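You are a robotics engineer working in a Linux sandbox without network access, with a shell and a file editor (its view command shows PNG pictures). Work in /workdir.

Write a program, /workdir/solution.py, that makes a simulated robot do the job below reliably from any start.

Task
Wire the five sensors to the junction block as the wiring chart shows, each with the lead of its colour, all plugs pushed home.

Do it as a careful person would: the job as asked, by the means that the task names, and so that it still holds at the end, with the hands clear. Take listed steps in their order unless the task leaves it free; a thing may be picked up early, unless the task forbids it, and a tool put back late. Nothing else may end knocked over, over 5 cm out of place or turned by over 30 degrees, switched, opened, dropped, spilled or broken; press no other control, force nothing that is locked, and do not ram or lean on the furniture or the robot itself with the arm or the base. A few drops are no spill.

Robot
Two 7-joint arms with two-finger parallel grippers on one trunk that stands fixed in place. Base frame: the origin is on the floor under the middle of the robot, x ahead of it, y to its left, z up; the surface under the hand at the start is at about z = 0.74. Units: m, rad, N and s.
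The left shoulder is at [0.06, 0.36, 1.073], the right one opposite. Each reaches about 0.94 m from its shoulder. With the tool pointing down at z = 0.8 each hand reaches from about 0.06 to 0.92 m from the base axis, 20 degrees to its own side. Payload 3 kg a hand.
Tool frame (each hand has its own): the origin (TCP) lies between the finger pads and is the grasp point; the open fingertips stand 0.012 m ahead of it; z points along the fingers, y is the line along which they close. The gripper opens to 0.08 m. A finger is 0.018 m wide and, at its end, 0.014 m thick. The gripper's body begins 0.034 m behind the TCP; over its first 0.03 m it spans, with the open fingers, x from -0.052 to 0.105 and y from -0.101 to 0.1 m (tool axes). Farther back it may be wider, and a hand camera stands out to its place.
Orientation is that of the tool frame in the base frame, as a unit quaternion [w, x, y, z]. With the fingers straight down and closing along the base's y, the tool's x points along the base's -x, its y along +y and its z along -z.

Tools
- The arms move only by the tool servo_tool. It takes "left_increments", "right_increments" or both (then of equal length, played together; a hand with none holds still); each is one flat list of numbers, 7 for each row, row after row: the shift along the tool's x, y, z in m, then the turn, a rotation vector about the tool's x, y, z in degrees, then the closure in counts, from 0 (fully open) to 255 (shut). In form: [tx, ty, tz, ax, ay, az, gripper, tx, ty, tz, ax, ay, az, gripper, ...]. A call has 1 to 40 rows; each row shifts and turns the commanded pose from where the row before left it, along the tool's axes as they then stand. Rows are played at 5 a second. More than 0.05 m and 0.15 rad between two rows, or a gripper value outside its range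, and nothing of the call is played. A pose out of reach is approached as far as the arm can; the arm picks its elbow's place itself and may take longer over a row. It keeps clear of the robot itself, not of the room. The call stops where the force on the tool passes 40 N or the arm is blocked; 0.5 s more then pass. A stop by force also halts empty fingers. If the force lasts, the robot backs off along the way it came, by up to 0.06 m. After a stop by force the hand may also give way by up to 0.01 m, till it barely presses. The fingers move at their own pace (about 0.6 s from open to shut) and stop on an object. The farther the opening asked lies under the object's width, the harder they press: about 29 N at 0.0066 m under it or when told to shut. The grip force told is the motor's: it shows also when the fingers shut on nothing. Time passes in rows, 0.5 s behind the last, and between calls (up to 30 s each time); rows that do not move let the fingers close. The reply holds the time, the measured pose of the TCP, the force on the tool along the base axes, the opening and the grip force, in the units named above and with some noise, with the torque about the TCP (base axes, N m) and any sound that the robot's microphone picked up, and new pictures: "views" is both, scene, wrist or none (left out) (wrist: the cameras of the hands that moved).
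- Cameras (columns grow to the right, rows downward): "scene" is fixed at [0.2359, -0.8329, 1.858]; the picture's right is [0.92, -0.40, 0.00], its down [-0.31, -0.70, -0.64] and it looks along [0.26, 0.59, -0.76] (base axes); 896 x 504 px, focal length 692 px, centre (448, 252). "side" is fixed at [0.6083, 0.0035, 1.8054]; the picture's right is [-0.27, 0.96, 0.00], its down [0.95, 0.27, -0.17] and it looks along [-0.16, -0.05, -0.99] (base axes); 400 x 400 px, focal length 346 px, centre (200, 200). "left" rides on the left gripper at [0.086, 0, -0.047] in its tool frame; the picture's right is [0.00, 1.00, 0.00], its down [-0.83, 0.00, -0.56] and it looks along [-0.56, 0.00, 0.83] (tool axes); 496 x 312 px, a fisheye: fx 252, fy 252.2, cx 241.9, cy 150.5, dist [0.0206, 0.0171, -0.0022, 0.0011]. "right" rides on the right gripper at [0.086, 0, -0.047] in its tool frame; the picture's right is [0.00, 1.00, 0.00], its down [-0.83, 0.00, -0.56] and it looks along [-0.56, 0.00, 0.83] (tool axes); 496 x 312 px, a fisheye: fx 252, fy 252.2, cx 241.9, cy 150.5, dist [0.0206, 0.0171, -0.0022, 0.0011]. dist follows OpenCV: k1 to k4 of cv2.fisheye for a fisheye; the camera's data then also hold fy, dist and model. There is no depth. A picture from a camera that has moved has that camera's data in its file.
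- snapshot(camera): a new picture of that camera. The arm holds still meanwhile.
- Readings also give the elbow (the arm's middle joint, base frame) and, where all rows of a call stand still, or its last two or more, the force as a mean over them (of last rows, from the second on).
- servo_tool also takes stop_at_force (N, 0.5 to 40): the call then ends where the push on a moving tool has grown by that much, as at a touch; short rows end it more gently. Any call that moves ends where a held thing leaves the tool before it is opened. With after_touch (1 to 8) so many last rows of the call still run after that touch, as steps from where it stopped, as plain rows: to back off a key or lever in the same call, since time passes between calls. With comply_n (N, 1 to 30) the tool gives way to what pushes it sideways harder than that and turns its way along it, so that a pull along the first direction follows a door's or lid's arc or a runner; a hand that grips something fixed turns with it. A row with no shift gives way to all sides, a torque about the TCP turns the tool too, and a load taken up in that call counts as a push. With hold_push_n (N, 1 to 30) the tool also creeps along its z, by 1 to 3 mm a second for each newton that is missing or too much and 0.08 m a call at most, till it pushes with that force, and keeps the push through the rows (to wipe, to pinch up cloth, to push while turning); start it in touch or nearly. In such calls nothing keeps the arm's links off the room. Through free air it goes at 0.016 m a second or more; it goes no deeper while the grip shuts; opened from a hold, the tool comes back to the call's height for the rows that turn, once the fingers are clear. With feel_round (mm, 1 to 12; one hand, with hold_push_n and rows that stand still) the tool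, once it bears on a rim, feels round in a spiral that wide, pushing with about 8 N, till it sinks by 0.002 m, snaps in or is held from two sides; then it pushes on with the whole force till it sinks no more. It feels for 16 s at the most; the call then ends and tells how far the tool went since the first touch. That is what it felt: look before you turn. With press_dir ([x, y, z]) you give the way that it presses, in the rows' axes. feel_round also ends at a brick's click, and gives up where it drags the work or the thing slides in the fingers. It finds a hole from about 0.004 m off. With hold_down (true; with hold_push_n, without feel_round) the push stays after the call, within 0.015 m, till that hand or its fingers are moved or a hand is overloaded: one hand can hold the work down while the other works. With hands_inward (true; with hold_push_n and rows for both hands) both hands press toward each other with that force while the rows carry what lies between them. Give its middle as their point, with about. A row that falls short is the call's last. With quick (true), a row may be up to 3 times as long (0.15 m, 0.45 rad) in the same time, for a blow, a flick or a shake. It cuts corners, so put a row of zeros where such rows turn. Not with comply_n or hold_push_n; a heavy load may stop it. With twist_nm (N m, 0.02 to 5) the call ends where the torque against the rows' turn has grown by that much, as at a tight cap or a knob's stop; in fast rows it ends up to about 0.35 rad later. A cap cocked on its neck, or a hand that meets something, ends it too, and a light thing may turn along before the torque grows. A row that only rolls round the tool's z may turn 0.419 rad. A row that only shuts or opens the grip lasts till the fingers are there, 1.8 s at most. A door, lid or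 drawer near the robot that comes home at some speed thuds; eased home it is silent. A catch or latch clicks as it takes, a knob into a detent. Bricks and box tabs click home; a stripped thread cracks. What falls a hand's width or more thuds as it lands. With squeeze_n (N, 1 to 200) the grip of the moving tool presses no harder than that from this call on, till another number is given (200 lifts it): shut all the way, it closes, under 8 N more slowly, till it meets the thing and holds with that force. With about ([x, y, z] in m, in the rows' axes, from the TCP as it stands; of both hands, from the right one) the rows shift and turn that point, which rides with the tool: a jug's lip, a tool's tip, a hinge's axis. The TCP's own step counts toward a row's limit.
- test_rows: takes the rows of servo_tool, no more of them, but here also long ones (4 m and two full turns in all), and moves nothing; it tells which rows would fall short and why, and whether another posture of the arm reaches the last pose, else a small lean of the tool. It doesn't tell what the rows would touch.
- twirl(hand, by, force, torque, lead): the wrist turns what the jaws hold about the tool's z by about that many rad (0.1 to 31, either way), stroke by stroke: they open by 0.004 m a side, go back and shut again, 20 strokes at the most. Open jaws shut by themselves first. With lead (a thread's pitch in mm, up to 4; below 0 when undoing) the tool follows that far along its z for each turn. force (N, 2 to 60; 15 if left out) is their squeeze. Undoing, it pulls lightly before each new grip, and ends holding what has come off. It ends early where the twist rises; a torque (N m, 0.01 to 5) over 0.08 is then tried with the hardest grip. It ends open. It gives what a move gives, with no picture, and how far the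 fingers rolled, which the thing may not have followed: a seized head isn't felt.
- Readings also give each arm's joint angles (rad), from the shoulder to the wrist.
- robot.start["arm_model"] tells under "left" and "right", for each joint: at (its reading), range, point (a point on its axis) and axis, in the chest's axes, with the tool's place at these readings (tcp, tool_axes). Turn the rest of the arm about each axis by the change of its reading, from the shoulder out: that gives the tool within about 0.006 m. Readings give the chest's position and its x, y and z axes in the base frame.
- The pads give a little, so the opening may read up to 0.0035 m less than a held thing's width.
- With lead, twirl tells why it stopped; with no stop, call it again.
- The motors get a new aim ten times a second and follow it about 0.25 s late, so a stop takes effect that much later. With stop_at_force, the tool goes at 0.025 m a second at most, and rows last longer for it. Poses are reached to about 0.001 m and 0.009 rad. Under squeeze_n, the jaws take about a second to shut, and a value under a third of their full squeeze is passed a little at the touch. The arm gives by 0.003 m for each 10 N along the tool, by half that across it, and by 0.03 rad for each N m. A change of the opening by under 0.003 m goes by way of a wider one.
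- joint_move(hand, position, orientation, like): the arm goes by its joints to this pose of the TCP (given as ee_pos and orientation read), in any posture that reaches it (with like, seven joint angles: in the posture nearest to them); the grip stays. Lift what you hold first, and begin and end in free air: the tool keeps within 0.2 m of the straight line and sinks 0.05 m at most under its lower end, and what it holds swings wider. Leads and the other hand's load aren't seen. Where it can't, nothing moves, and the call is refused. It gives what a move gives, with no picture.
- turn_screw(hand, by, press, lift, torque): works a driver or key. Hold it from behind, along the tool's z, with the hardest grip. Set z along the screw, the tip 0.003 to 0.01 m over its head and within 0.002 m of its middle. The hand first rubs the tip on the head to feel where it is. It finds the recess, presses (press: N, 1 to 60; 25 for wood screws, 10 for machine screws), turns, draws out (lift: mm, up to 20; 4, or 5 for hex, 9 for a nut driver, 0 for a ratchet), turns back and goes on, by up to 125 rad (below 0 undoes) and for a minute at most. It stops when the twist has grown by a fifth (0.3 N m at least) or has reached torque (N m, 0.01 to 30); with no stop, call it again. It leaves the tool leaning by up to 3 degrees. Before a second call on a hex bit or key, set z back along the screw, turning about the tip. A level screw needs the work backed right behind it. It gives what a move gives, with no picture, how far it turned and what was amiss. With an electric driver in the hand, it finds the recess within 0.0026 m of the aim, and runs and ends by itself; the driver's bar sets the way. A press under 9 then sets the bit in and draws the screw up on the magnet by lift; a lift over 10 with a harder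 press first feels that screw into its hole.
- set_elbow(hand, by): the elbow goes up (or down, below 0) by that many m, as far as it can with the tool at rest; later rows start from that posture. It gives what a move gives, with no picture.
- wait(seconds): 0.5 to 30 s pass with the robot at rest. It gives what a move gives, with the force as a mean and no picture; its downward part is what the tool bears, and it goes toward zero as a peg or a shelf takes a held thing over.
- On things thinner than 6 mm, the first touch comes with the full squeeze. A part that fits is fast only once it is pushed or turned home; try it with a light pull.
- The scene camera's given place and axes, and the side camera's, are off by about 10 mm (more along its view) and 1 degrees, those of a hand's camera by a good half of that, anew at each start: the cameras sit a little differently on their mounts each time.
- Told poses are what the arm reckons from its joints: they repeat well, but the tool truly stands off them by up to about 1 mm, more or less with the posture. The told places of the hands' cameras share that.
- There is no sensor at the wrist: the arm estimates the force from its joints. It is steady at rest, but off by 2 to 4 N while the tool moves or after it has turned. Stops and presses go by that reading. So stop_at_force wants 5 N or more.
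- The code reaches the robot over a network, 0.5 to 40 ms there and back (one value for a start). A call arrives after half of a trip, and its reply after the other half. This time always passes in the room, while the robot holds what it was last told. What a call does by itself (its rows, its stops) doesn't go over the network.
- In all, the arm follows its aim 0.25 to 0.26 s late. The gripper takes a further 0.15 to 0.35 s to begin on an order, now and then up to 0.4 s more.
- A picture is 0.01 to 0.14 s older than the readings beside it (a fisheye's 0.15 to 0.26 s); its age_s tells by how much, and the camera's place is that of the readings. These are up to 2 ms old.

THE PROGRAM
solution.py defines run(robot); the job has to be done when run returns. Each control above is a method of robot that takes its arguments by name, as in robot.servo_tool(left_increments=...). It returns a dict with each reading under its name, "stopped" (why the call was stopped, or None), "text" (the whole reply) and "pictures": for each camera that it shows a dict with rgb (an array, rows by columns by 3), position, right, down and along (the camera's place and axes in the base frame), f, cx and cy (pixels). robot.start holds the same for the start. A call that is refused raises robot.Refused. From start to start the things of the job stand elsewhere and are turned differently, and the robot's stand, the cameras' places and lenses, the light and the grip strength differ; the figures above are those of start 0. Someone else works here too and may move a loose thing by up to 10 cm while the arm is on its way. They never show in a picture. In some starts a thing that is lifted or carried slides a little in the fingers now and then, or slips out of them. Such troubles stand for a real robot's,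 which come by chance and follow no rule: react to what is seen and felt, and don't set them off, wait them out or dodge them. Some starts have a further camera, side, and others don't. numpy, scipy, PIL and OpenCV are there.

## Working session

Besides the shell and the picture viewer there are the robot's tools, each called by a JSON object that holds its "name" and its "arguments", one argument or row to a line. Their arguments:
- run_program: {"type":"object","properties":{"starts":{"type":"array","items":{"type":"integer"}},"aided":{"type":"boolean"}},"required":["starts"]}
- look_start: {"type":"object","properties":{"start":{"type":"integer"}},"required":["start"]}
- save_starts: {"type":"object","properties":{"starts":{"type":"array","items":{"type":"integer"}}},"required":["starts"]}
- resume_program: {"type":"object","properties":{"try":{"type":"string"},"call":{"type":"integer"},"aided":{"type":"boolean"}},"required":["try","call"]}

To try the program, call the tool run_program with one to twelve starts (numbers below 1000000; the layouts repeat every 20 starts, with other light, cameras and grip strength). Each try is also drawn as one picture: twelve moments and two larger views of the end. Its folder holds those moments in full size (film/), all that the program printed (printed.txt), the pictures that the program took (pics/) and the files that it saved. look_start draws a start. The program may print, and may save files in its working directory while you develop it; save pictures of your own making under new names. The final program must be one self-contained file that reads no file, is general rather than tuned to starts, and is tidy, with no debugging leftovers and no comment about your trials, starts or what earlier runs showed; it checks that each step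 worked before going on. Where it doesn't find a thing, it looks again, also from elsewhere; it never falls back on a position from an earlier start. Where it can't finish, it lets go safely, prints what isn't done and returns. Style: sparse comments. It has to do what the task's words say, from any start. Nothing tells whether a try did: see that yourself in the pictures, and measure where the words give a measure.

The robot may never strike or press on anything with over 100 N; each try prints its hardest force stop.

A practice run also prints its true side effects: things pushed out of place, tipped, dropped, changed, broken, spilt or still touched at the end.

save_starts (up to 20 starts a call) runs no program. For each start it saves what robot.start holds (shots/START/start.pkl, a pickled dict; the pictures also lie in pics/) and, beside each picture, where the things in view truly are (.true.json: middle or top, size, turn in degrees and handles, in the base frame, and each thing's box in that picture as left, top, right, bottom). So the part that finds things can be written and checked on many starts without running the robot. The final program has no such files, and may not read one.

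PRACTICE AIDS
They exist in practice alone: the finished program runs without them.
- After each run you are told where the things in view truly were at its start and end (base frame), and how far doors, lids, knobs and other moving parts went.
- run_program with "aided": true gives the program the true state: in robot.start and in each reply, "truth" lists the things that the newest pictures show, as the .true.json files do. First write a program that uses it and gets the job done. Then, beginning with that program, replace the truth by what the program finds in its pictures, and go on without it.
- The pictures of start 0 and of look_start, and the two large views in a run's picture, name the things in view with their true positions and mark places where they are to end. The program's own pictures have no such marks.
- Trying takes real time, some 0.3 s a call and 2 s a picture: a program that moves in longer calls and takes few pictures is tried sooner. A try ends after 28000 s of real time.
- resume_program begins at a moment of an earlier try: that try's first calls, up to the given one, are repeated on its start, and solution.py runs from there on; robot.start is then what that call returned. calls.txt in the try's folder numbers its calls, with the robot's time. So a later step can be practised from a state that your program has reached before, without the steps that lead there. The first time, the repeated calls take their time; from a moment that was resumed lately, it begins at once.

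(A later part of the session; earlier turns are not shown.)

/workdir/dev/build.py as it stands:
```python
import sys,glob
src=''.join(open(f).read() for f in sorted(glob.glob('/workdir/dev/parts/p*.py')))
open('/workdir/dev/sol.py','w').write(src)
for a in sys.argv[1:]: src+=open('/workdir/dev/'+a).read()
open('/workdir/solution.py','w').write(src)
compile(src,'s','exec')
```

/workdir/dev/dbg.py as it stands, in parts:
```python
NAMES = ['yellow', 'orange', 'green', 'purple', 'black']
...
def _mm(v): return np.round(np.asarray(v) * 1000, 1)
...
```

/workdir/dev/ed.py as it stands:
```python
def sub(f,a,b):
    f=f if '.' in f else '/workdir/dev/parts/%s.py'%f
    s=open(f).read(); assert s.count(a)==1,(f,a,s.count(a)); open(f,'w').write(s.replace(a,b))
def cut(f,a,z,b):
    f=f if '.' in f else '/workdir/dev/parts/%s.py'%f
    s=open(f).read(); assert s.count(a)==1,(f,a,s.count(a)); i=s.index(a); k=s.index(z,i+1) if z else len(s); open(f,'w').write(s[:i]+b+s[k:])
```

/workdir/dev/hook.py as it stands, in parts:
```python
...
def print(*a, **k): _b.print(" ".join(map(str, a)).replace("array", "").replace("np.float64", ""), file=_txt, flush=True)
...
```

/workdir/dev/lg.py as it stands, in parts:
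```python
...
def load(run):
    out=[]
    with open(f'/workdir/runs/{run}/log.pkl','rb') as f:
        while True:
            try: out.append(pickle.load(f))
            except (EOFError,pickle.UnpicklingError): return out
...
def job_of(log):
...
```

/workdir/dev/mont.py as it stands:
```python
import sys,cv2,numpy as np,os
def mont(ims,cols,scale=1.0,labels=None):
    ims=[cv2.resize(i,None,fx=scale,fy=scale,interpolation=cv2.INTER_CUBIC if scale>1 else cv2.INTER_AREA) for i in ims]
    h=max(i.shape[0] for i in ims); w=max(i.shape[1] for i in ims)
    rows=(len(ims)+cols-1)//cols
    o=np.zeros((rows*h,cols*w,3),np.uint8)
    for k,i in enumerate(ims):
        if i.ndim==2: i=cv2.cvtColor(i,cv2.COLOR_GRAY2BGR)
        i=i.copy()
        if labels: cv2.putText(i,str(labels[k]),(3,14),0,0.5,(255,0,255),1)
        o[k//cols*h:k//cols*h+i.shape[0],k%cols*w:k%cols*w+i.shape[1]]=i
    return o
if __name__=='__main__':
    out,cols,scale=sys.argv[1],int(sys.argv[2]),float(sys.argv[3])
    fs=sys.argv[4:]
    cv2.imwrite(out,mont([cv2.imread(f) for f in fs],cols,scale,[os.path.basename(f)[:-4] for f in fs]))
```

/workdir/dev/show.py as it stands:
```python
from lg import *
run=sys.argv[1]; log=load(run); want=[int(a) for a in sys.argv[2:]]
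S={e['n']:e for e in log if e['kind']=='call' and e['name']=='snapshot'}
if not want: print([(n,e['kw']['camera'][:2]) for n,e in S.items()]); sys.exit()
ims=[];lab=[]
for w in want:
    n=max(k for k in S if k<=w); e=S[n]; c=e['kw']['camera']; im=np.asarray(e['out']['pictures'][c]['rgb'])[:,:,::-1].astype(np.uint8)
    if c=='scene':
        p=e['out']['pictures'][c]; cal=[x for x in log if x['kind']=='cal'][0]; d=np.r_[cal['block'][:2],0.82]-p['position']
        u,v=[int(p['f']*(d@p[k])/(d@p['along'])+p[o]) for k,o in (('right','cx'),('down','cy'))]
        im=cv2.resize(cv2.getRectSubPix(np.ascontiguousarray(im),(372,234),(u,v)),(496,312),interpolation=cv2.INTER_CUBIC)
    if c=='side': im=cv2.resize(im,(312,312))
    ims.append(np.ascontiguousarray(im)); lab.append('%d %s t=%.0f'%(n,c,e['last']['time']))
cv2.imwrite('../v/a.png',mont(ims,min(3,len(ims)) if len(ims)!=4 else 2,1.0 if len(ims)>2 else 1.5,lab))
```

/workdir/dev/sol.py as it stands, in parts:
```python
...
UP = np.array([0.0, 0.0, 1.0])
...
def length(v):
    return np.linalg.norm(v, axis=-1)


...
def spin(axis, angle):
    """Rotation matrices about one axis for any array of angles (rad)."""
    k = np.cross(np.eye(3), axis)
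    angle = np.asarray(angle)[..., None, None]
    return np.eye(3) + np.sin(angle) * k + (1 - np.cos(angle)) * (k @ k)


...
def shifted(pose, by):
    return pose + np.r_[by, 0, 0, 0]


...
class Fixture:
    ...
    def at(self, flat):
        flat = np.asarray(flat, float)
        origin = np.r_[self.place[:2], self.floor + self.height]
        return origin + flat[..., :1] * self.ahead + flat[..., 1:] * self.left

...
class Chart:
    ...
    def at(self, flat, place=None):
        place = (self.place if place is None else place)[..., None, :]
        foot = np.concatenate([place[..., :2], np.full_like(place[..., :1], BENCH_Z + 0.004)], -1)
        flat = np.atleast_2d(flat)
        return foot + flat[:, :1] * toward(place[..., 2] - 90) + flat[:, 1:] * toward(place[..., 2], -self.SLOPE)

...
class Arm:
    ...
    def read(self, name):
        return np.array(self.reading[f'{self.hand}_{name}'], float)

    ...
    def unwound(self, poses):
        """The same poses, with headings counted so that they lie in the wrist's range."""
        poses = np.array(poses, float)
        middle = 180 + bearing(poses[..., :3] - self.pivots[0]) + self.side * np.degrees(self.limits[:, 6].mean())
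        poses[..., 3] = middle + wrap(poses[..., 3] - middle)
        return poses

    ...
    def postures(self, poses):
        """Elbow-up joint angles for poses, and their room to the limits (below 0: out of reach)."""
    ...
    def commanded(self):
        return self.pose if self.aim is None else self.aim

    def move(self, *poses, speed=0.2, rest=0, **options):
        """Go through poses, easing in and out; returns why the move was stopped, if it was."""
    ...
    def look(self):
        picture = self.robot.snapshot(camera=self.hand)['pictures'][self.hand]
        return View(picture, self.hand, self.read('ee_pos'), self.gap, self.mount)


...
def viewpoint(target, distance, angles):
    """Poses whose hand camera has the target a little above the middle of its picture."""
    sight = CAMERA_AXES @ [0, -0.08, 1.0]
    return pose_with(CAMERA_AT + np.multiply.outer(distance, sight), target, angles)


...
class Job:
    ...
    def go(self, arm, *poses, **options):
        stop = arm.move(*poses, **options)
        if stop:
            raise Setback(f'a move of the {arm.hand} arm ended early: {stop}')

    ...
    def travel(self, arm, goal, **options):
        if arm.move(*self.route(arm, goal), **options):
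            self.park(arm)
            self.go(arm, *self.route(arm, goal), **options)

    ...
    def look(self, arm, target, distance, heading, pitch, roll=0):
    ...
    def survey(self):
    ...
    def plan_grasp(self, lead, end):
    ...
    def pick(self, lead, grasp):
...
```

```bash
cd /workdir/dev; cat > o.py <<'E'
import sys,re
run=sys.argv[1]; lo,hi=(int(sys.argv[2]),int(sys.argv[3])) if len(sys.argv)>2 else (0,9999)
out=[];n=0
for l in open(f'/workdir/runs/{run}/out.txt'):
    l=re.sub(r' +',' ',l.strip()).replace('[ ','[').replace('([','[').replace('])',']').replace('. ',' ').replace('.]',']').replace('., ',' ').replace(', ',' ').replace("'",'').replace('False','F').replace('True','T').replace(' None','').replace(' ]',']')
    m=re.match(r'\[?(\d+) t=\d+\]? (.*)',l)
    if m: n,l=int(m[1]),m[2]
    if not lo<=n<=hi or l.startswith(('order','closed','pushed','hover')): continue
    if l.startswith('== plugs'):
        l=re.sub(r'(dip -?\d+) \[[^\]]*\]',r'\1',l[9:]); out.append(f'\n{n} {l}'); continue
    if l.startswith('grasps'): l=l[7:].split('|')[0].replace('cost ','').replace('along ','a').replace('gap ','g').replace('ang ','').replace('right','R').replace('left','L').strip()
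    if l.startswith('recheck'):
        v=[float(x) for x in re.findall(r'-?[\d.]+',l)]
        if abs(v[0])+abs(v[1])<0.003 and v[3]>0.42: continue
        l='re %.0f %.0f %.0f %.2f'%(v[0]*1000,v[1]*1000,v[2],v[3])
    if l.startswith('held'):
        v=[float(x) for x in re.findall(r'-?[\d.]+',l)]; l='held %.2f a%.0f u%.0f t%.0f'%tuple(v[:4])+(' ERR%.0f'%max(map(abs,v[4:7])) if len(v)>7 and max(map(abs,v[4:7]))>1.5 else '')
    if l.startswith('SETBACK'): l=l.split('hands')[0].split(' ',2)[2]
    if l.startswith('aside'): l=re.sub(r' [\d.]+ level',' h',l)
    l=re.sub(r'hand SHORT: row[^:]*:','SHORT',l).replace('(1 is at the shoulder)','').replace('; the commanded pose is now the measured one','').replace('heard: ','').replace('insertion','ins')
    l=re.sub(r'the \w+ hand has lost its hold','LOST',l); l=re.sub(r'lead .. to .. has moved','MOVED',l); l=re.sub(r'lead .. to .. is out.*','OUT',l).replace('the hand met something on its way down','MET')
    out.append(('\n%d '%n if l.startswith('audit') else ' ; ')+l)
print(''.join(out))
E
python3 o.py 013_start0; python3 o.py 013_start3 0 420
```

```text
 ; survey [0.11 0.57 0.96 0.98] [0.507 -0.0498 -0.0557] 0.740787458856242 [B1 to X5 B2 to X1 B3 to X7 B4 to X2 B5 to X4] [[0.2 0.1 0.1] [-0.2 -0.1 -0.2]]
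46 black [F F] (0.73 [-66 177 6] dip -0) (0.70 [-121 196 6] dip -0) ; L ready 4.9 a-11 g21 [253 0 47] ; held 0.56 a-12 u8 t47 ; ins [170 -43 0] 0.0 ; snap
74 black [T F] (0.62 [-94 119 12] dip 26) ; R CABLE 0.16 17.9 a-1 g18 [366 -180 0] ; LOST ; [-94 119 13] [25 -72 46] 
90 black [T F] (0.62 [-94 119 12] dip 27) ; R CABLE 0.04 14.3 a-2 g18 [331 -180 -20] ; aside [-37 -302 17] [75 -20 0] h 0.25
108 black [T F] (0.71 [-47 -335 12] dip 28) ; R ready 6.7 a-8 g30 [247 0 24] ; held 0.48 a-9 u2 t53 ; ins [245 -37 0] 0.0 ; snap
136 purple [F F] (0.68 [-83 -141 6] dip 0) (0.68 [-42 -166 6] dip 0) ; L ready 1.5 a-7 g30 [58 0 47] ; held 0.48 a-9 u8 t46 ; ins [180 -44 0] 0.0 ; snap
178 purple [T F] (0.65 [169 -200 6] dip 0) ; R CABLE 0.15 17.8 a3 g18 [342 0 0] ; aside [-6 -153 17] [260 -20 0] h 0.25
200 purple [T F] (0.66 [76 -193 10] dip 17) ; R MOVE 11.8 a-12 g30 [228 0 0] ; aside [-24 -252 17] [260 17 0] h 0.25
217 purple [T F] (0.68 [-22 -253 8] dip 7) ; L ready 1.7 a-8 g30 [233 0 23] ; held 0.46 a-7 u8 t35 ERR2 ; ins [115 -55 0] 0.2 ; snap
246 green [F F] (0.67 [256 174 6] dip 0) (0.66 [212 193 6] dip 0) ; L CABLE 0.04 9.0 a-0 g18 [248 0 0] ; aside [71 240 15] [255 0 0] h 0.07
268 green [F F] (0.65 [-21 372 6] dip 0) ; R ready 4.0 a-11 g30 [371 0 47] ; re 2 -6 -2 0.62 ; LOST ; [-21 372 6] [-155 342 -225] 
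285 green [F F] (0.66 [-22 377 6] dip 0) ; L ready 1.5 a-7 g30 [30 15 47] ; held 0.52 a-8 u9 t45 ; ins [175 -45 0] 0.0 ; snap ; left SHORT joint 1 7 at its end ; short by 0.004 m and 0.0 rad)
337 green [T F] ; R CABLE 0.15 11.8 a-0 g18 [170 0 0] ; aside [-41 -203 16] [265 4 0] h 0.25 ; pop
365 audit y0- 0.12 3.0 | y1- 0.14 -2.0 | o0- 0.12 7.5 | o1- 0.14 7.5 | g0+ 0.12 1.5 | g1- 0.13 7.0 | p0+ 0.72 0.0 | p1+ 0.71 -1.0 | b0+ 0.67 1.5 | b1+ 0.64 0.0
372 green [np.F_ F] (0.67 [10 -275 6] dip 0) (0.64 [-20 -183 6] dip 0) ; R ready 1.0 a-3 g30 [288 0 47] ; held 0.50 a-1 u9 t35 ; ins [150 -55 0] 33.6 ; snap
418 green [T F] (0.66 [-83 -78 10] dip 16) ; R MOVE 20.6 a-4 g30 [152 15 -20] ; aside [-49 -303 16] [265 -4 0] h 0.07
435 green [T F] (0.66 [-57 -217 6] dip 0) ; R ready 2.0 a-7 g30 [174 0 41] ; held 0.51 a-7 u9 t41 ; ins [135 -49 0] 5.0 ; snap
464 orange [F F] (0.61 [-85 80 6] dip -0) (0.57 [-102 83 6] dip 0) ; R CABLE 0.07 10.7 a0 g18 [240 0 0] ; aside [18 268 15] [255 -1 0] h 0.34
489 orange [F F] (0.69 [-167 302 6] dip 0) (0.67 [3 200 6] dip 0) ; L ready 1.2 a-7 g30 [210 0 47] ; held 0.50 a-5 u9 t46 ; ins [105 -44 0] 1.7 ; snap
523 orange [T F] (0.61 [24 124 16] dip 37) ; R MOVE 18.9 a4 g30 [245 -165 0] ; MOVED ; [25 72 46] [24 124 15] 
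536 orange [T F] (0.63 [24 124 15] dip 36) ; R CABLE 0.11 17.9 a-2 g18 [238 -180 0] ; aside [25 252 17] [270 -20 0] h 0.25
567 orange [T F] (0.67 [-10 144 9] dip 11) ; R MOVE 17.1 a5 g30 [412 15 -9] ; aside [-71 335 15] [110 2 0] h 0.25
594 orange [T F] (0.66 [-16 233 6] dip 0) ; L ready 3.6 a-11 g30 [15 0 29] ; held 0.61 a-10 u11 t29 ; ins [120 -61 0] 1.7 ; snap
624 yellow [F F] (0.65 [102 -237 6] dip 0) (0.63 [75 -230 6] dip 0) ; R CABLE 0.04 8.8 a1 g18 [75 0 0] ; aside [10 -276 16] [105 -4 0] h 0.07
646 yellow [F F] (0.66 [-1 -241 6] dip 0) (0.66 [-163 -354 6] dip 0) ; R ready 0.0 a-7 g30 [100 0 47] ; held 0.51 a-8 u8 t47 ; ins [180 -43 0] 0.0 ; snap ; right SHORT joint 5 6 at its end ; short by 0.009 m and 0.07 rad) ; right SHORT joint 5 6 at its end ; short by 0.039 m and 0.035 rad) ; right SHORT joint 5 6 at its end ; short by 0.006 m and 0.017 rad) ; right SHORT joint 5 6 at its end ; short by 0.02 m and 0.017 rad) ; right SHORT joint 5 6 at its end ; short by 0.005 m and 0.017 rad) ; right SHORT joint 5 6 at its end ; short by 0.019 m and 0.017 rad) ; right SHORT joint 5 6 at its end ; short by 0.006 m and 0.017 rad)
682 yellow [T F] (0.59 [-46 -122 16] dip 37) ; L ready 14.2 a-5 g30 [224 0 0] ; stopped in row 4 (left hand): the force on the tool changed by as much as was asked; the commanded pose now lies on the rows line as far along as the tool got ; down [-0 0.4 22.7] [0.4 0.1 1.9] stopped in row 4 (left hand): the force on the tool changed by as much as was asked; the commanded pose now lies on the rows line as far along as the tool got ; MET ; [-47 -122 15] [-25 72 46] 
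697 yellow [T F] (0.60 [-46 -122 16] dip 38) ; L ready 14.7 a-9 g30 [239 15 0] ; stopped in row 4 (left hand): the force on the tool changed by as much as was asked; the commanded pose now lies on the rows line as far along as the tool got ; down [0.6 0.5 19.4] [0.1 0.4 -0.1] stopped in row 4 (left hand): the force on the tool changed by as much as was asked; the commanded pose now lies on the rows line as far along as the tool got ; MET ; [-47 -122 15] [-25 72 46] 
712 yellow [T F] (0.62 [-46 -122 15] dip 37) ; L ready 14.6 a-1 g30 [224 0 5] ; stopped in row 8 (left hand): the force on the tool changed by as much as was asked; the commanded pose now lies on the rows line as far along as the tool got ; down [-0.1 -0.5 5.6] [-1.1 -0.8 -1.3] stopped in row 8 (left hand): the force on the tool changed by as much as was asked; the commanded pose now lies on the rows line as far along as the tool got ; MET ; [-47 -122 15] [-25 72 46] 
727 yellow [T F] (0.60 [-46 -122 16] dip 37) ; L ready 14.6 a-9 g30 [239 15 0] ; held 0.44 a-10 u0 t43 ; ins [115 -47 0] 0.0 ; snap
769 audit y0+ 0.69 -0.5 | y1+ 0.66 -1.0 | o0+ 0.66 0.0 | o1+ 0.53 -1.5 | g0+ 0.68 -0.5 | g1+ 0.69 0.0 | p0+ 0.65 0.5 | p1+ 0.70 -1.0 | b0+ 0.67 1.0 | b1+ 0.65 -0.5 ; END [[np.T_ np.T_] [np.T_ np.T_] [np.T_ np.T_] [np.T_ np.T_] [np.T_ np.T_]]
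 ; survey [0.1 0.57 0.97 0.98] [0.6073 0.0503 0.0299] 0.7397830248822416 [B1 to X5 B2 to X1 B3 to X7 B4 to X2 B5 to X4] [[-0.2 -0.1 -0.2] [0.2 0.1 0.3]]
47 purple [F F] (0.65 [-49 -182 6] dip 0) (0.64 [-1 -183 6] dip 0) ; R CABLE 0.04 9.9 a0 g18 [268 -180 30] ; aside [10 -318 18] [285 30 0] h 0.07
63 purple [F F] (0.67 [-38 -243 6] dip 0) (0.66 [16 -265 6] dip 0) ; R ready 0.0 a-7 g30 [77 0 47] ; held 0.47 a-7 u9 t47 ; ins [190 -43 0] 0.0 ; snap
91 purple [T F] (0.63 [5 -124 14] dip 35) ; R CABLE 0.07 12.0 a-2 g18 [207 0 0] ; aside [-30 229 18] [105 25 0] h 0.25
109 purple [T F] (0.69 [-47 312 7] dip 1) ; L ready 13.7 a1 g30 [113 0 47] ; LOST ; [-48 313 9] [26 24 47] 
123 purple [T F] (0.65 [-49 313 6] dip 0) ; L ready 12.4 a-3 g30 [115 0 41] ; stopped in row 1 (left hand): the force on the tool passed its limit at 40 N (the readings are from after the stop) ; held 0.45 a-14 u14 t43 ; ins [115 -47 0] 0.0 ; snap
151 black [F F] (0.69 [54 162 8] dip 1) (0.69 [-22 173 8] dip 0) ; L ready 5.7 a-3 g30 [274 15 47] ; held 0.28 a-23 u-4 t134 ERR13 ; ins [85 44 0] 2.9 ; left SHORT the arm is stretched; short by 0.005 m and 0.052 rad) ; a move of the left arm ended early: the arm fell short ; [18 -126 168] [105 100 11]  ; thud ; left SHORT the arm is stretched; short by 0.007 m and 0.0 rad)
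188 black [F F] (0.65 [33 -124 13] dip 28) (0.58 [104 98 13] dip 33) ; R CABLE 0.18 17.3 a0 g18 [392 0 0] ; LOST ; [34 -124 13] [107 100 12] 
204 black [F F] (0.55 [105 99 14] dip 39) (0.54 [34 -125 12] dip 28) ; L CABLE 0.14 19.0 a-3 g18 [219 -180 30] ; LOST ; [34 -124 13] [107 100 12] 
220 black [F F] (0.59 [106 99 12] dip 30) (0.53 [34 -125 13] dip 29) ; R CABLE 0.09 14.0 a-2 g18 [173 0 0] ; LOST ; [34 -124 13] [107 100 12] 
233 black [F F] (0.58 [106 99 13] dip 32) (0.54 [34 -125 12] dip 28) ; L CABLE 0.17 27.8 a0 g18 [212 0 0] ; aside [26 337 15] [255 -2 0] h 0.34
256 black [F F] (0.66 [88 123 11] dip 23) ; L CABLE 0.15 19.2 a-3 g18 [90 0 0] ; LOST ; [40 -119 7] [88 124 12] 
269 black [F F] (0.63 [88 123 12] dip 25) ; L CABLE 0.09 18.9 a-4 g18 [253 0 30] ; LOST ; [40 -119 7] [88 124 12] 
282 black [F F] (0.68 [88 123 11] dip 22) ; R CABLE 0.14 15.1 a-0 g18 [377 -180 0] ; LOST ; [40 -119 7] [88 124 12] 
298 black [F F] (0.62 [88 123 11] dip 23) ; R CABLE 0.18 17.5 a-1 g18 [216 -180 0] ; aside [26 337 17] [435 -12 0] h 0.34 ; right SHORT the arm is stretched; short by 0.011 m and 0.122 rad) ; a move of the right arm ended early: the arm fell short ; [33 59 151] [-35 191 196]  ; thud
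333 black [F F] ; R CABLE 0.09 10.0 a2 g18 [353 0 0] ; LOST ; [-363 -676 -733] [-279 -676 -733] 
354 green [F F] (0.69 [62 427 6] dip 0) (0.66 [183 311 8] dip 1) ; L CABLE 0.04 9.2 a1 g18 [27 0 0] ; aside [-29 282 16] [255 -6 0] h 0.07
370 green [F F] (0.65 [-43 237 6] dip 0) (0.63 [-93 292 6] dip 0) ; L ready 0.1 a-7 g30 [254 0 47] ; held 0.35 a-6 u8 t47 ; ins [180 -43 0] 0.1 ; snap
398 green [T F] (0.62 [-10 123 18] dip 38) ; R CABLE 0.09 13.2 a-2 g18 [311 -180 0] ; aside [-25 -216 17] [90 -20 0] h 0.25
```

```bash
cd /workdir/dev; cp -r parts parts_v1; cat > exp3.py <<'E'


def run(robot):
    j = Job(robot); j.survey()
    for ci in (2,):
        lead = j.leads[ci]
        g = j.plan_grasp(lead, 0); j.pick(lead, g); arm = g.arm; other = j.arms[-arm.side]
        s = arm.commanded()
        st = np.r_[j.block.at([0, 0.2 * arm.side]) + 0.42 * UP, j.room.heading + 90 * arm.side, 47, 0]
        j.go(arm, shifted(s, 0.3 * UP) * [1, 1, 1, 1, 0.3, 1], speed=0.1)
        j.travel(other, viewpoint(st[:3] - 0.25 * UP - 0.08 * arm.side * j.block.left, 0.34, [j.room.heading + 180 + 60 * arm.side, -20, 0]))
        for heading, pitch in ((90, 0), (90, -25), (90, 25), (180, 0), (240, 47)):
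            st[3:5] = j.room.heading + heading * arm.side, pitch
            print('stop', arm.move(arm.unwound(st), speed=0.1))
            for k in range(9):
                other.look(); p = arm.pose
                T = [x for x in REC.truth if x['name'] == NAMES[ci] + ' plug' and length(x['centre'] - p[:3]) > 0.05]
                print(heading, pitch, '%.1f' % REC.last['time'], *[(_mm((x['centre'] - p[:3]) @ spin(UP, np.radians(p[3]))).round(), x.get('tilt')) for x in T])
                robot.wait(seconds=0.7 if k < 6 else 3.3)
E
python3 build.py exp3.py hook.py dbg.py
```

```text
(no output)
```

{"name": "run_program", "arguments": {
  "starts": [1],
  "aided": true
}}

```text
start 1: the program ran to its end; ended at 217 s after 147 calls; force stops 0; side effects: sw green lead is still touched; picture: runs/014_start1/film.png
truly, at the start (base frame, m): yellow lead middle [0.635, -0.322, 0.744]; yellow plug middle [0.666, -0.212, 0.747], turned -27.0 degrees; yellow plug middle [0.709, -0.235, 0.747], turned -30.0 degrees; orange lead middle [0.552, 0.188, 0.743]; orange plug middle [0.489, 0.095, 0.747], turned -14.0 degrees; orange plug middle [0.534, 0.075, 0.747], turned -20.0 degrees; green lead middle [0.772, 0.322, 0.743]; green plug middle [0.724, 0.218, 0.747], turned 164.0 degrees; green plug middle [0.771, 0.207, 0.747], turned 154.0 degrees; purple lead middle [0.627, -0.348, 0.746]; purple plug middle [0.54, -0.27, 0.748], turned 3.0 degrees; purple plug middle [0.583, -0.245, 0.747], turned 25.0 degrees; black lead middle [0.51, 0.279, 0.744]; black plug middle [0.488, 0.165, 0.747], turned -179.0 degrees; black plug middle [0.556, 0.172, 0.747], turned -124.0 degrees; wiring chart middle [0.94, -0.129, 0.873], turned -98.0 degrees
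truly, at the end (base frame, m): yellow lead middle [0.635, -0.322, 0.744]; yellow plug middle [0.666, -0.212, 0.747], turned -27.0 degrees; yellow plug middle [0.709, -0.235, 0.747], turned -30.0 degrees; orange lead middle [0.552, 0.188, 0.743]; orange plug middle [0.489, 0.095, 0.747], turned -14.0 degrees; orange plug middle [0.534, 0.075, 0.747], turned -20.0 degrees; green lead middle [0.607, 0.16, 1.031]; green plug middle [0.601, 0.141, 0.832], turned 163.0 degrees; green plug middle [0.592, 0.122, 1.219], turned 161.0 degrees; purple lead middle [0.627, -0.348, 0.746]; purple plug middle [0.54, -0.27, 0.748], turned 3.0 degrees; purple plug middle [0.583, -0.245, 0.747], turned 25.0 degrees; black lead middle [0.51, 0.279, 0.744]; black plug middle [0.488, 0.165, 0.747], turned -179.0 degrees; black plug middle [0.556, 0.172, 0.747], turned -124.0 degrees
```

```bash
cd /workdir/dev; grep -E '^(90|180|240|stop)' ../runs/014_start1/out.txt | sed 's/  */ /g; s/\.,//g; s/\.\]/]/; s/((//; s/),//' | awk '{k=$1" "$2; if(k!=p){printf "\n%s:",k; p=k}; $1="";$2=""; printf "%s",$0}'; python3 show.py 014_start1 70 89 108 127 146
```

```text
stop None: 
90 0:  112.5 [ -41 6 -333] 5)  113.8 [ -43 1 -334] 4)  115.0 [ -46 -5 -334] 3)  116.2 [ -46 -8 -334] 2)  117.5 [ -45 -7 -335] 3)  118.7 [ -43 -5 -335] 3)  119.9 [ -42 -1 -335] 4)  123.7 [ -44 6 -335] 4)  127.6 [ -43 -3 -335] 3)
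stop None: 
90 -25:  133.1 [ -52 -0 -320] 4)  134.3 [ -49 -1 -322] 4)  135.6 [ -49 -1 -323] 4)  136.8 [ -51 -0 -324] 3)  138.0 [ -51 -0 -324] 3)  139.2 [ -50 1 -325] 4)  140.5 [ -49 1 -325] 4)  144.3 [ -48 1 -326] 4)  148.1 [ -48 1 -326] 4)
stop None: 
90 25:  154.3 [ -7 1 -355] 4)  155.5 [ -10 1 -354] 4)  156.7 [ -12 1 -354] 3)  157.9 [ -12 1 -354] 3)  159.2 [ -11 1 -354] 3)  160.4 [ -10 1 -354] 4)  161.6 [ -10 1 -354] 4)  165.4 [ -10 1 -354] 4)  169.3 [ -10 1 -354] 4)
stop None: 
180 0:  176.4 [ -30 1 -342] 4)  177.7 [ -32 2 -343] 4)  178.9 [ -32 3 -343] 4)  180.1 [ -32 3 -343] 4)  181.4 [ -32 2 -343] 4)  182.6 [ -32 1 -343] 4)  183.8 [ -32 1 -343] 4)  187.7 [ -32 1 -343] 4)  191.5 [ -32 1 -343] 4)
stop None: 
240 47:  198.2 [ 15 3 -360] 5)  199.5 [ 13 3 -359] 4)  200.7 [ 10 3 -360] 4)  201.9 [ 10 3 -360] 4)  203.1 [ 9 2 -360] 4)  204.4 [ 10 2 -360] 4)  205.6 [ 10 1 -360] 4)  209.4 [ 11 0 -360] 4)  213.2 [ 11 0 -360] 4)
```

View /workdir/v/a.png

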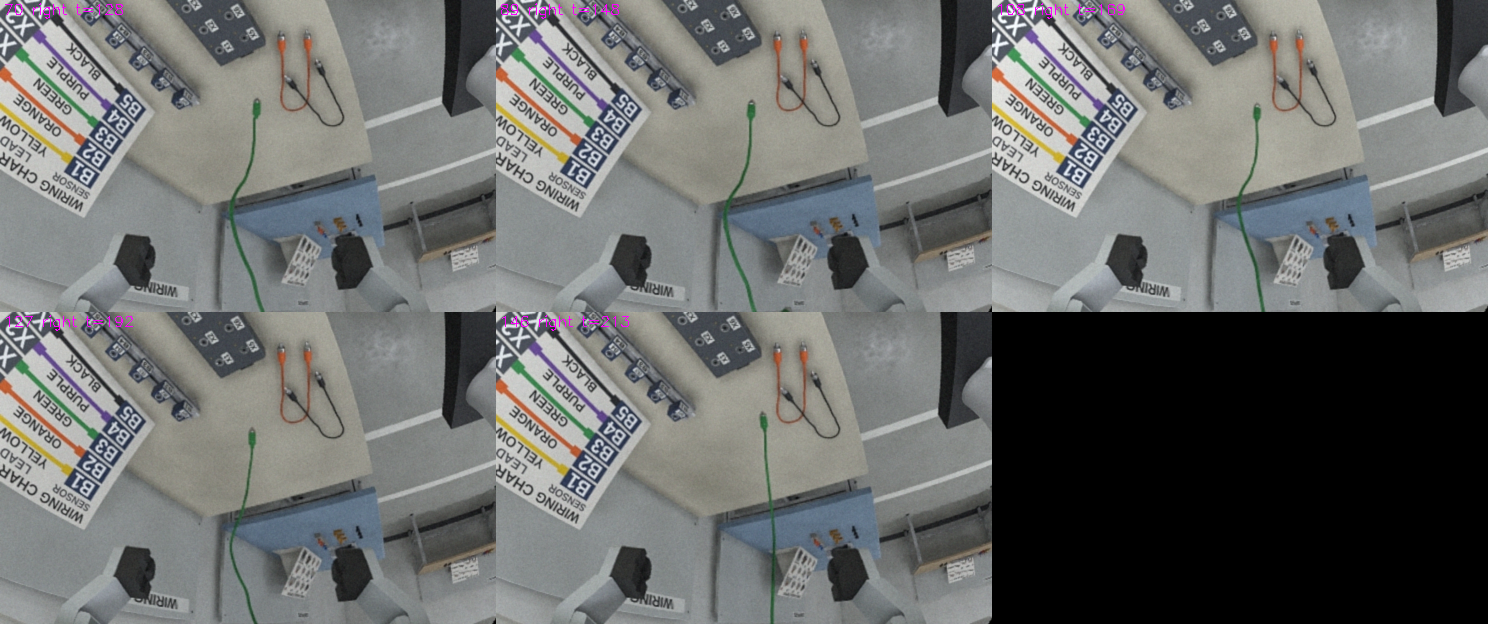

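```bash
cd /workdir/dev
cat > jj.py <<'E'
from lg import *
log=load(sys.argv[1]); j=job_of(log); want=[tuple(map(int,a.split('-'))) for a in sys.argv[2:]]
for e in log:
    if e['kind']=='call' and e['name']!='snapshot' and any(w[0]<=e['n']<=w[-1] for w in want):
        for a in j.arms.values():
            if a.hand+'_increments' in e['kw'] or e['kw'].get('hand')==a.hand:
                a.reading=e['out']; p=a.pose; q,r=a.postures(p)
                print(e['n'],a.hand[0],p[:3].round(3),p[3:].round(),a.read('joint angles').round(1),'own',q[0].round(1),'F',a.read('force').round(),'%.1f'%(a.gap*1000))
E
(python3 jj.py 013_start0 659-668 685-688; python3 jj.py 013_start3 110-114 126-128) | sed 's/  */ /g; s/\. / /g; s/\.\]/]/g; s/\[ /[/g'
```

```text
661 l [0.33 0.64 1.08] [180 -0 0] [-0.8 -0.5 0 2.5 0 1.1 -0.8] own [-0.8 -0.5 -0 2.5 -0 1.1 -0.8] F [-2 -1 2] 26.5
662 r [0.472 0.022 0.825] [180 -43 0] [1.7 0.9 -0.7 2 2.2 -0.3 -0.9] own [1 0.4 -0.2 2.2 -1.7 0.5 2.4] F [-0 -1 -2] 12.7
663 r [0.472 0.022 0.806] [180 -43 0] [1.7 0.9 -0.7 2 2.2 -0.2 -0.9] own [1.9 0.9 -1 2.4 -0.4 -0.2 1.6] F [-1 0 -0] 12.7
665 r [0.473 0.022 0.795] [180 -44 0] [1.8 1 -0.7 2 2.2 -0.2 -0.8] own [1.9 1 -1 2.4 -0.4 -0.2 1.6] F [-2 -0 1] 12.7
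666 r [0.473 0.022 0.795] [180 -44 -0] [1.7 1 -0.7 2 2.2 -0.2 -0.8] own [1.9 1 -1 2.4 -0.4 -0.2 1.6] F [-4 1 -0] 12.7
667 r [0.474 0.022 0.795] [180 -44 0] [1.7 1 -0.7 2 2.2 -0.2 -0.8] own [1.9 1 -1 2.4 -0.4 -0.2 1.6] F [-2 -0 -0] 25.7
668 r [0.419 0.022 0.904] [180 -44 0] [1.8 0.6 -0.6 2.1 2.2 -0.5 -1 ] own [1.2 0.2 -0.3 2.4 -1.5 0.5 2.2] F [-1 0 1] 25.7
686 l [0.461 -0.171 0.784] [223 -0 -0] [-1.5 -1 2.3 1.7 0.9 0.9 1.2] own [0.9 0.8 -0 1.7 0 0.7 1.7] F [-6 2 19] 31.5
687 l [0.462 -0.17 0.784] [223 -0 -0] [-1.5 -1 2.3 1.7 0.9 0.9 1.2] own [0.9 0.8 -0 1.7 -0 0.7 1.7] F [0 0 2] 30.4
110 l [0.559 0.363 0.796] [113 46 -0] [-0.2 0.7 0.4 2 -0.9 1.3 -0.3] own [0.3 0.6 -0.1 2 -0.6 1.1 -0.5] F [-4 -1 -3] 30.0
112 l [0.559 0.365 0.773] [112 47 -0] [-0.2 0.7 0.4 2 -1 1.3 -0.3] own [0.3 0.7 -0.1 2 -0.7 1.1 -0.5] F [-3 -2 -3] 30.0
113 l [0.559 0.365 0.755] [112 47 -0] [-0.2 0.7 0.4 2 -1 1.3 -0.3] own [0.3 0.7 -0.1 2 -0.7 1.1 -0.5] F [-1 1 -0] 30.0
114 l [0.559 0.365 0.756] [112 46 -0] [-0.2 0.7 0.4 2 -1 1.3 -0.3] own [0.3 0.7 -0.1 2 -0.7 1.1 -0.5] F [-1 0 -0] 15.3
126 l [0.559 0.361 0.773] [113 41 -0] [-0.2 0.6 0.3 2 -0.9 1.2 -0.4] own [0.3 0.6 -0.1 2.1 -0.6 1 -0.5] F [-1 2 0] 30.3
127 l [0.559 0.362 0.756] [113 41 -0] [-0.2 0.7 0.3 2 -0.9 1.1 -0.3] own [0.3 0.7 -0.1 2 -0.6 1 -0.5] F [-2 -1 2] 30.3
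128 l [0.562 0.361 0.761] [113 41 -0] [-0.1 0.7 0.3 2 -0.9 1.1 -0.3] own [0.3 0.7 -0.1 2 -0.6 1 -0.5] F [-1 -1 3] 12.6
```

```bash
cd /workdir/dev; ls; wc -l parts/*.py *.py; cat build.py; cat ed.py; cat parts/p1.py
```

```text
base.py
build.py
cam.py
dbg.py
ed.py
exp1.py
exp2.py
exp3.py
hook.py
jj.py
lg.py
mont.py
o.py
o.sh
parts
parts_v1
show.py
sol.py
t.py
t2.py
t3.py
t4.py
   219 parts/p1.py
   221 parts/p2.py
   199 parts/p3.py
   140 parts/p4.py
    87 parts/p5.py
   148 parts/p6.py
   388 parts/p7.py
    45 base.py
     6 build.py
    22 cam.py
    43 dbg.py
     6 ed.py
    35 exp1.py
    19 exp2.py
    19 exp3.py
    30 hook.py
     8 jj.py
    53 lg.py
    16 mont.py
    23 o.py
    14 show.py
  1402 sol.py
    16 t.py
    10 t2.py
    17 t3.py
    19 t4.py
  3205 total
import sys,glob
src=''.join(open(f).read() for f in sorted(glob.glob('/workdir/dev/parts/p*.py')))
open('/workdir/dev/sol.py','w').write(src)
for a in sys.argv[1:]: src+=open('/workdir/dev/'+a).read()
open('/workdir/solution.py','w').write(src)
compile(src,'s','exec')
def sub(f,a,b):
    f=f if '.' in f else '/workdir/dev/parts/%s.py'%f
    s=open(f).read(); assert s.count(a)==1,(f,a,s.count(a)); open(f,'w').write(s.replace(a,b))
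def cut(f,a,z,b):
    f=f if '.' in f else '/workdir/dev/parts/%s.py'%f
    s=open(f).read(); assert s.count(a)==1,(f,a,s.count(a)); i=s.index(a); k=s.index(z,i+1) if z else len(s); open(f,'w').write(s[:i]+b+s[k:])
"""Wire five sensors to a junction block as the wiring chart shows.

A plug is taken off the bench with the hand tilted over its cable, so that a quarter
turn about the jaws' line stands it upright over its socket.
"""
import contextlib
import itertools

import cv2
import numpy as np
from scipy.optimize import least_squares, linear_sum_assignment
from scipy.sparse.csgraph import dijkstra
from scipy.spatial import cKDTree
from scipy.spatial.transform import Rotation

UP = np.array([0.0, 0.0, 1.0])
BENCH_Z = 0.74

# The hand camera in tool axes: its place, and its right, down and along as columns.
CAMERA_AT = np.array([0.086, 0.0, -0.047])
CAMERA_AXES = np.array([[0, 1, 0], [-0.827, 0, -0.5622], [-0.5622, 0, 0.827]]).T


class Setback(Exception):
    """A step didn't work; the scene has to be looked at anew."""


# ---------------------------------------------------------------- geometry

def unit(v):
    v = np.asarray(v, float)
    return v / (np.linalg.norm(v, axis=-1, keepdims=True) + 1e-12)


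def length(v):
    return np.linalg.norm(v, axis=-1)


def wrap(degrees):
    return (degrees + 180.0) % 360.0 - 180.0


def bearing(v):
    return np.degrees(np.arctan2(v[..., 1], v[..., 0]))


def toward(heading, dip=0.0):
    h, d = np.broadcast_arrays(np.radians(heading), np.radians(dip))
    return np.stack([np.cos(h) * np.cos(d), np.sin(h) * np.cos(d), -np.sin(d)], -1)


def grid(*ranges):
    return np.stack(np.meshgrid(*ranges, indexing='ij'), -1).reshape(-1, len(ranges)).astype(float)


def spin(axis, angle):
    """Rotation matrices about one axis for any array of angles (rad)."""
    k = np.cross(np.eye(3), axis)
    angle = np.asarray(angle)[..., None, None]
    return np.eye(3) + np.sin(angle) * k + (1 - np.cos(angle)) * (k @ k)


def axes_of(pose):
    """Tool axes of poses [x, y, z, heading, pitch, roll].

    The heading is where the camera side faces; a positive pitch raises that side.
    """
    h, p, r = np.moveaxis(np.radians(np.asarray(pose, float)[..., -3:]), -1, 0)
    return spin(UP, h) @ spin([1, 0, 0], r) @ spin([0, -1, 0], p) @ np.diag([1.0, -1.0, -1.0])


def angles_of(axes):
    turn = Rotation.from_matrix(axes @ np.diag([1.0, -1.0, -1.0]))
    return turn.as_euler('ZXY', degrees=True)[..., [0, 2, 1]] * [1, -1, 1]


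def pose_with(tool_point, place, angles):
    """Poses with these angles that bring a point of the tool to a place."""
    angles = np.asarray(angles, float)
    position = place - (axes_of(angles) @ np.asarray(tool_point)[..., None])[..., 0]
    return np.concatenate([position, np.broadcast_to(angles, position.shape)], -1)


def shifted(pose, by):
    return pose + np.r_[by, 0, 0, 0]


def way_through(poses, count):
    """So many poses on each leg of a way; the wrist keeps to a straight line while the hand turns."""
    def counted(rows, sign):
        lean = (rows[:, 4] + 1j * rows[:, 5]) * np.exp(sign * 1j * np.radians(rows[:, 3]))
        return np.c_[rows[:, :4], lean.real, lean.imag]
    stops = counted(np.array(poses, float), 1)
    legs = [np.linspace(a, b, count, endpoint=False) for a, b in zip(stops, stops[1:])]
    return counted(np.concatenate(legs + [stops[-1:]]), -1)


def climb(score, start, steps, rounds=5):
    """Pattern search for the maximum of a score that takes many points at once."""
    steps = np.array(steps, float)
    moves = grid(*[(0, -1, 1)] * len(steps))
    moves = moves[np.abs(moves).sum(1) <= 2]
    at = np.array(start, float)
    for _ in range(rounds):
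        for _ in range(12):
            values = score(at + moves * steps)
            best = np.argmax(values)
            at = at + moves[best] * steps
            if best == 0:
                break
        steps /= 2
    return at, values[best]


def box(x, y, z):
    return np.array([sorted(x), sorted(y), sorted(z)], float).T


def corners(boxes):
    return np.concatenate([grid(*b.T) for b in boxes])


def finger_boxes(gap):
    g = gap / 2
    shapes = [(0.009, 0.0, 0.0145, -0.008, 0.012), (0.010, 0.004, 0.021, -0.018, -0.008),
              (0.011, 0.004, 0.027, -0.036, -0.018)]
    return [box((-w, w), (side * (g + a), side * (g + b)), (back, front))
            for w, a, b, back, front in shapes for side in (-1, 1)]


PALM = box((-0.020, 0.020), (-0.102, 0.102), (-0.110, -0.034))
HAND = [PALM,
        box((-0.030, 0.030), (-0.070, 0.070), (-0.110, -0.060)),
        box((-0.052, -0.020), (-0.019, 0.019), (-0.084, -0.044)),
        box((0.020, 0.080), (-0.006, 0.006), (-0.092, -0.066)),
        box((0.080, 0.096), (-0.013, 0.013), (-0.080, -0.050)),
        box((0.074, 0.107), (-0.013, 0.013), (-0.074, -0.061)),
        box((-0.045, 0.045), (-0.075, 0.075), (-0.160, -0.105)),
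        box((-0.045, 0.045), (-0.045, 0.045), (-0.290, -0.160))]


def box_distance(points, boxes):
    """Signed distance of points from the nearest of some boxes."""
    nearest = np.full(points.shape[:-1], np.inf)
    x, y, z = (np.ascontiguousarray(points[..., i]) for i in range(3))
    for low, high in boxes:
        a, b, c = (np.maximum(lo - v, v - hi) for v, lo, hi in zip((x, y, z), low, high))
        outside = np.sqrt(np.maximum(a, 0) ** 2 + np.maximum(b, 0) ** 2 + np.maximum(c, 0) ** 2)
        nearest = np.minimum(nearest, outside + np.minimum(np.maximum(np.maximum(a, b), c), 0))
    return nearest


# ---------------------------------------------------------------- pictures

class View:
    """A picture of a hand camera. A mount holds the camera's shift and turn, then the arm's offset."""

    def __init__(self, picture, hand, told_position, gap, mount):
        self.hand = hand
        self.rgb = np.asarray(picture['rgb'], np.float32)
        self.grey = self.rgb.mean(2)
        self.focal = np.array([picture['f'], picture.get('fy', picture['f'])])
        self.centre = np.array([picture['cx'], picture['cy']])
        self.dist = np.array(picture['dist'], float)
        self.told_axes = Rotation.from_matrix(
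            np.stack([picture[k] for k in ('right', 'down', 'along')], 1)).as_matrix()
        tool_axes = self.told_axes @ CAMERA_AXES.T
        self.told_position = told_position + tool_axes @ CAMERA_AT
        self.remount(mount)
        self.clear = np.ones(self.grey.shape, np.float32)
        self.hide(finger_boxes(gap), told_position + mount[6:], tool_axes, 5)
        self.layers = {}

    def remount(self, mount):
        self.position = self.told_position + self.told_axes @ mount[:3] + mount[6:]
        self.axes = self.told_axes @ Rotation.from_rotvec(mount[3:6]).as_matrix()

    def refer_to(self, pose):
        """From now on, points are given in the axes of a tool that had this pose."""
        self.position, self.axes = (self.position - pose[:3]) @ axes_of(pose), axes_of(pose).T @ self.axes

    def hide(self, boxes, position, axes, border):
        for b in boxes:
            hull = cv2.convexHull(np.round(self.project(corners([b]) @ axes.T + position)).astype(np.int32))
            cv2.fillConvexPoly(self.clear, hull, 0)
            cv2.polylines(self.clear, [hull], True, 0, border)

    def _stretch(self, angle):
        a, k = angle * angle, self.dist
        return 1 + a * (k[0] + a * (k[1] + a * (k[2] + a * k[3])))

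    def project(self, points):
        local = (points - self.position) @ self.axes
        off = np.hypot(local[..., 0], local[..., 1]) + 1e-12
        angle = np.arctan2(off, local[..., 2])
        return self.centre + self.focal * local[..., :2] * (angle * self._stretch(angle) / off)[..., None]

    def rays(self, pixels):
        flat = (np.asarray(pixels, float) - self.centre) / self.focal
        angle = radius = length(flat)
        for _ in range(6):
            angle = radius / self._stretch(angle)
        local = np.concatenate([unit(flat) * np.sin(angle)[..., None], np.cos(angle)[..., None]], -1)
        return local @ self.axes.T

    def sample(self, image, points):
        """An image's values at points of the room; zero outside the picture."""
        pixels = np.clip(self.project(points), -9, 9999).reshape(-1, 2).astype(np.float32)
        count = len(pixels)
        pixels = np.resize(pixels, (count // 1024 + 1, 1024, 2))
        values = cv2.remap(image, pixels, None, cv2.INTER_LINEAR)
        return values.reshape(-1, *image.shape[2:])[:count].reshape(points.shape[:-1] + image.shape[2:])

    def patch(self, image, middle, across, down, half, step):
        """A flat rectangle of the room as an upright picture."""
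        u, v = (np.arange(-round(h / step), round(h / step) + 1) * step for h in half)
        return self.sample(image, middle + u[None, :, None] * across + v[:, None, None] * down)
```

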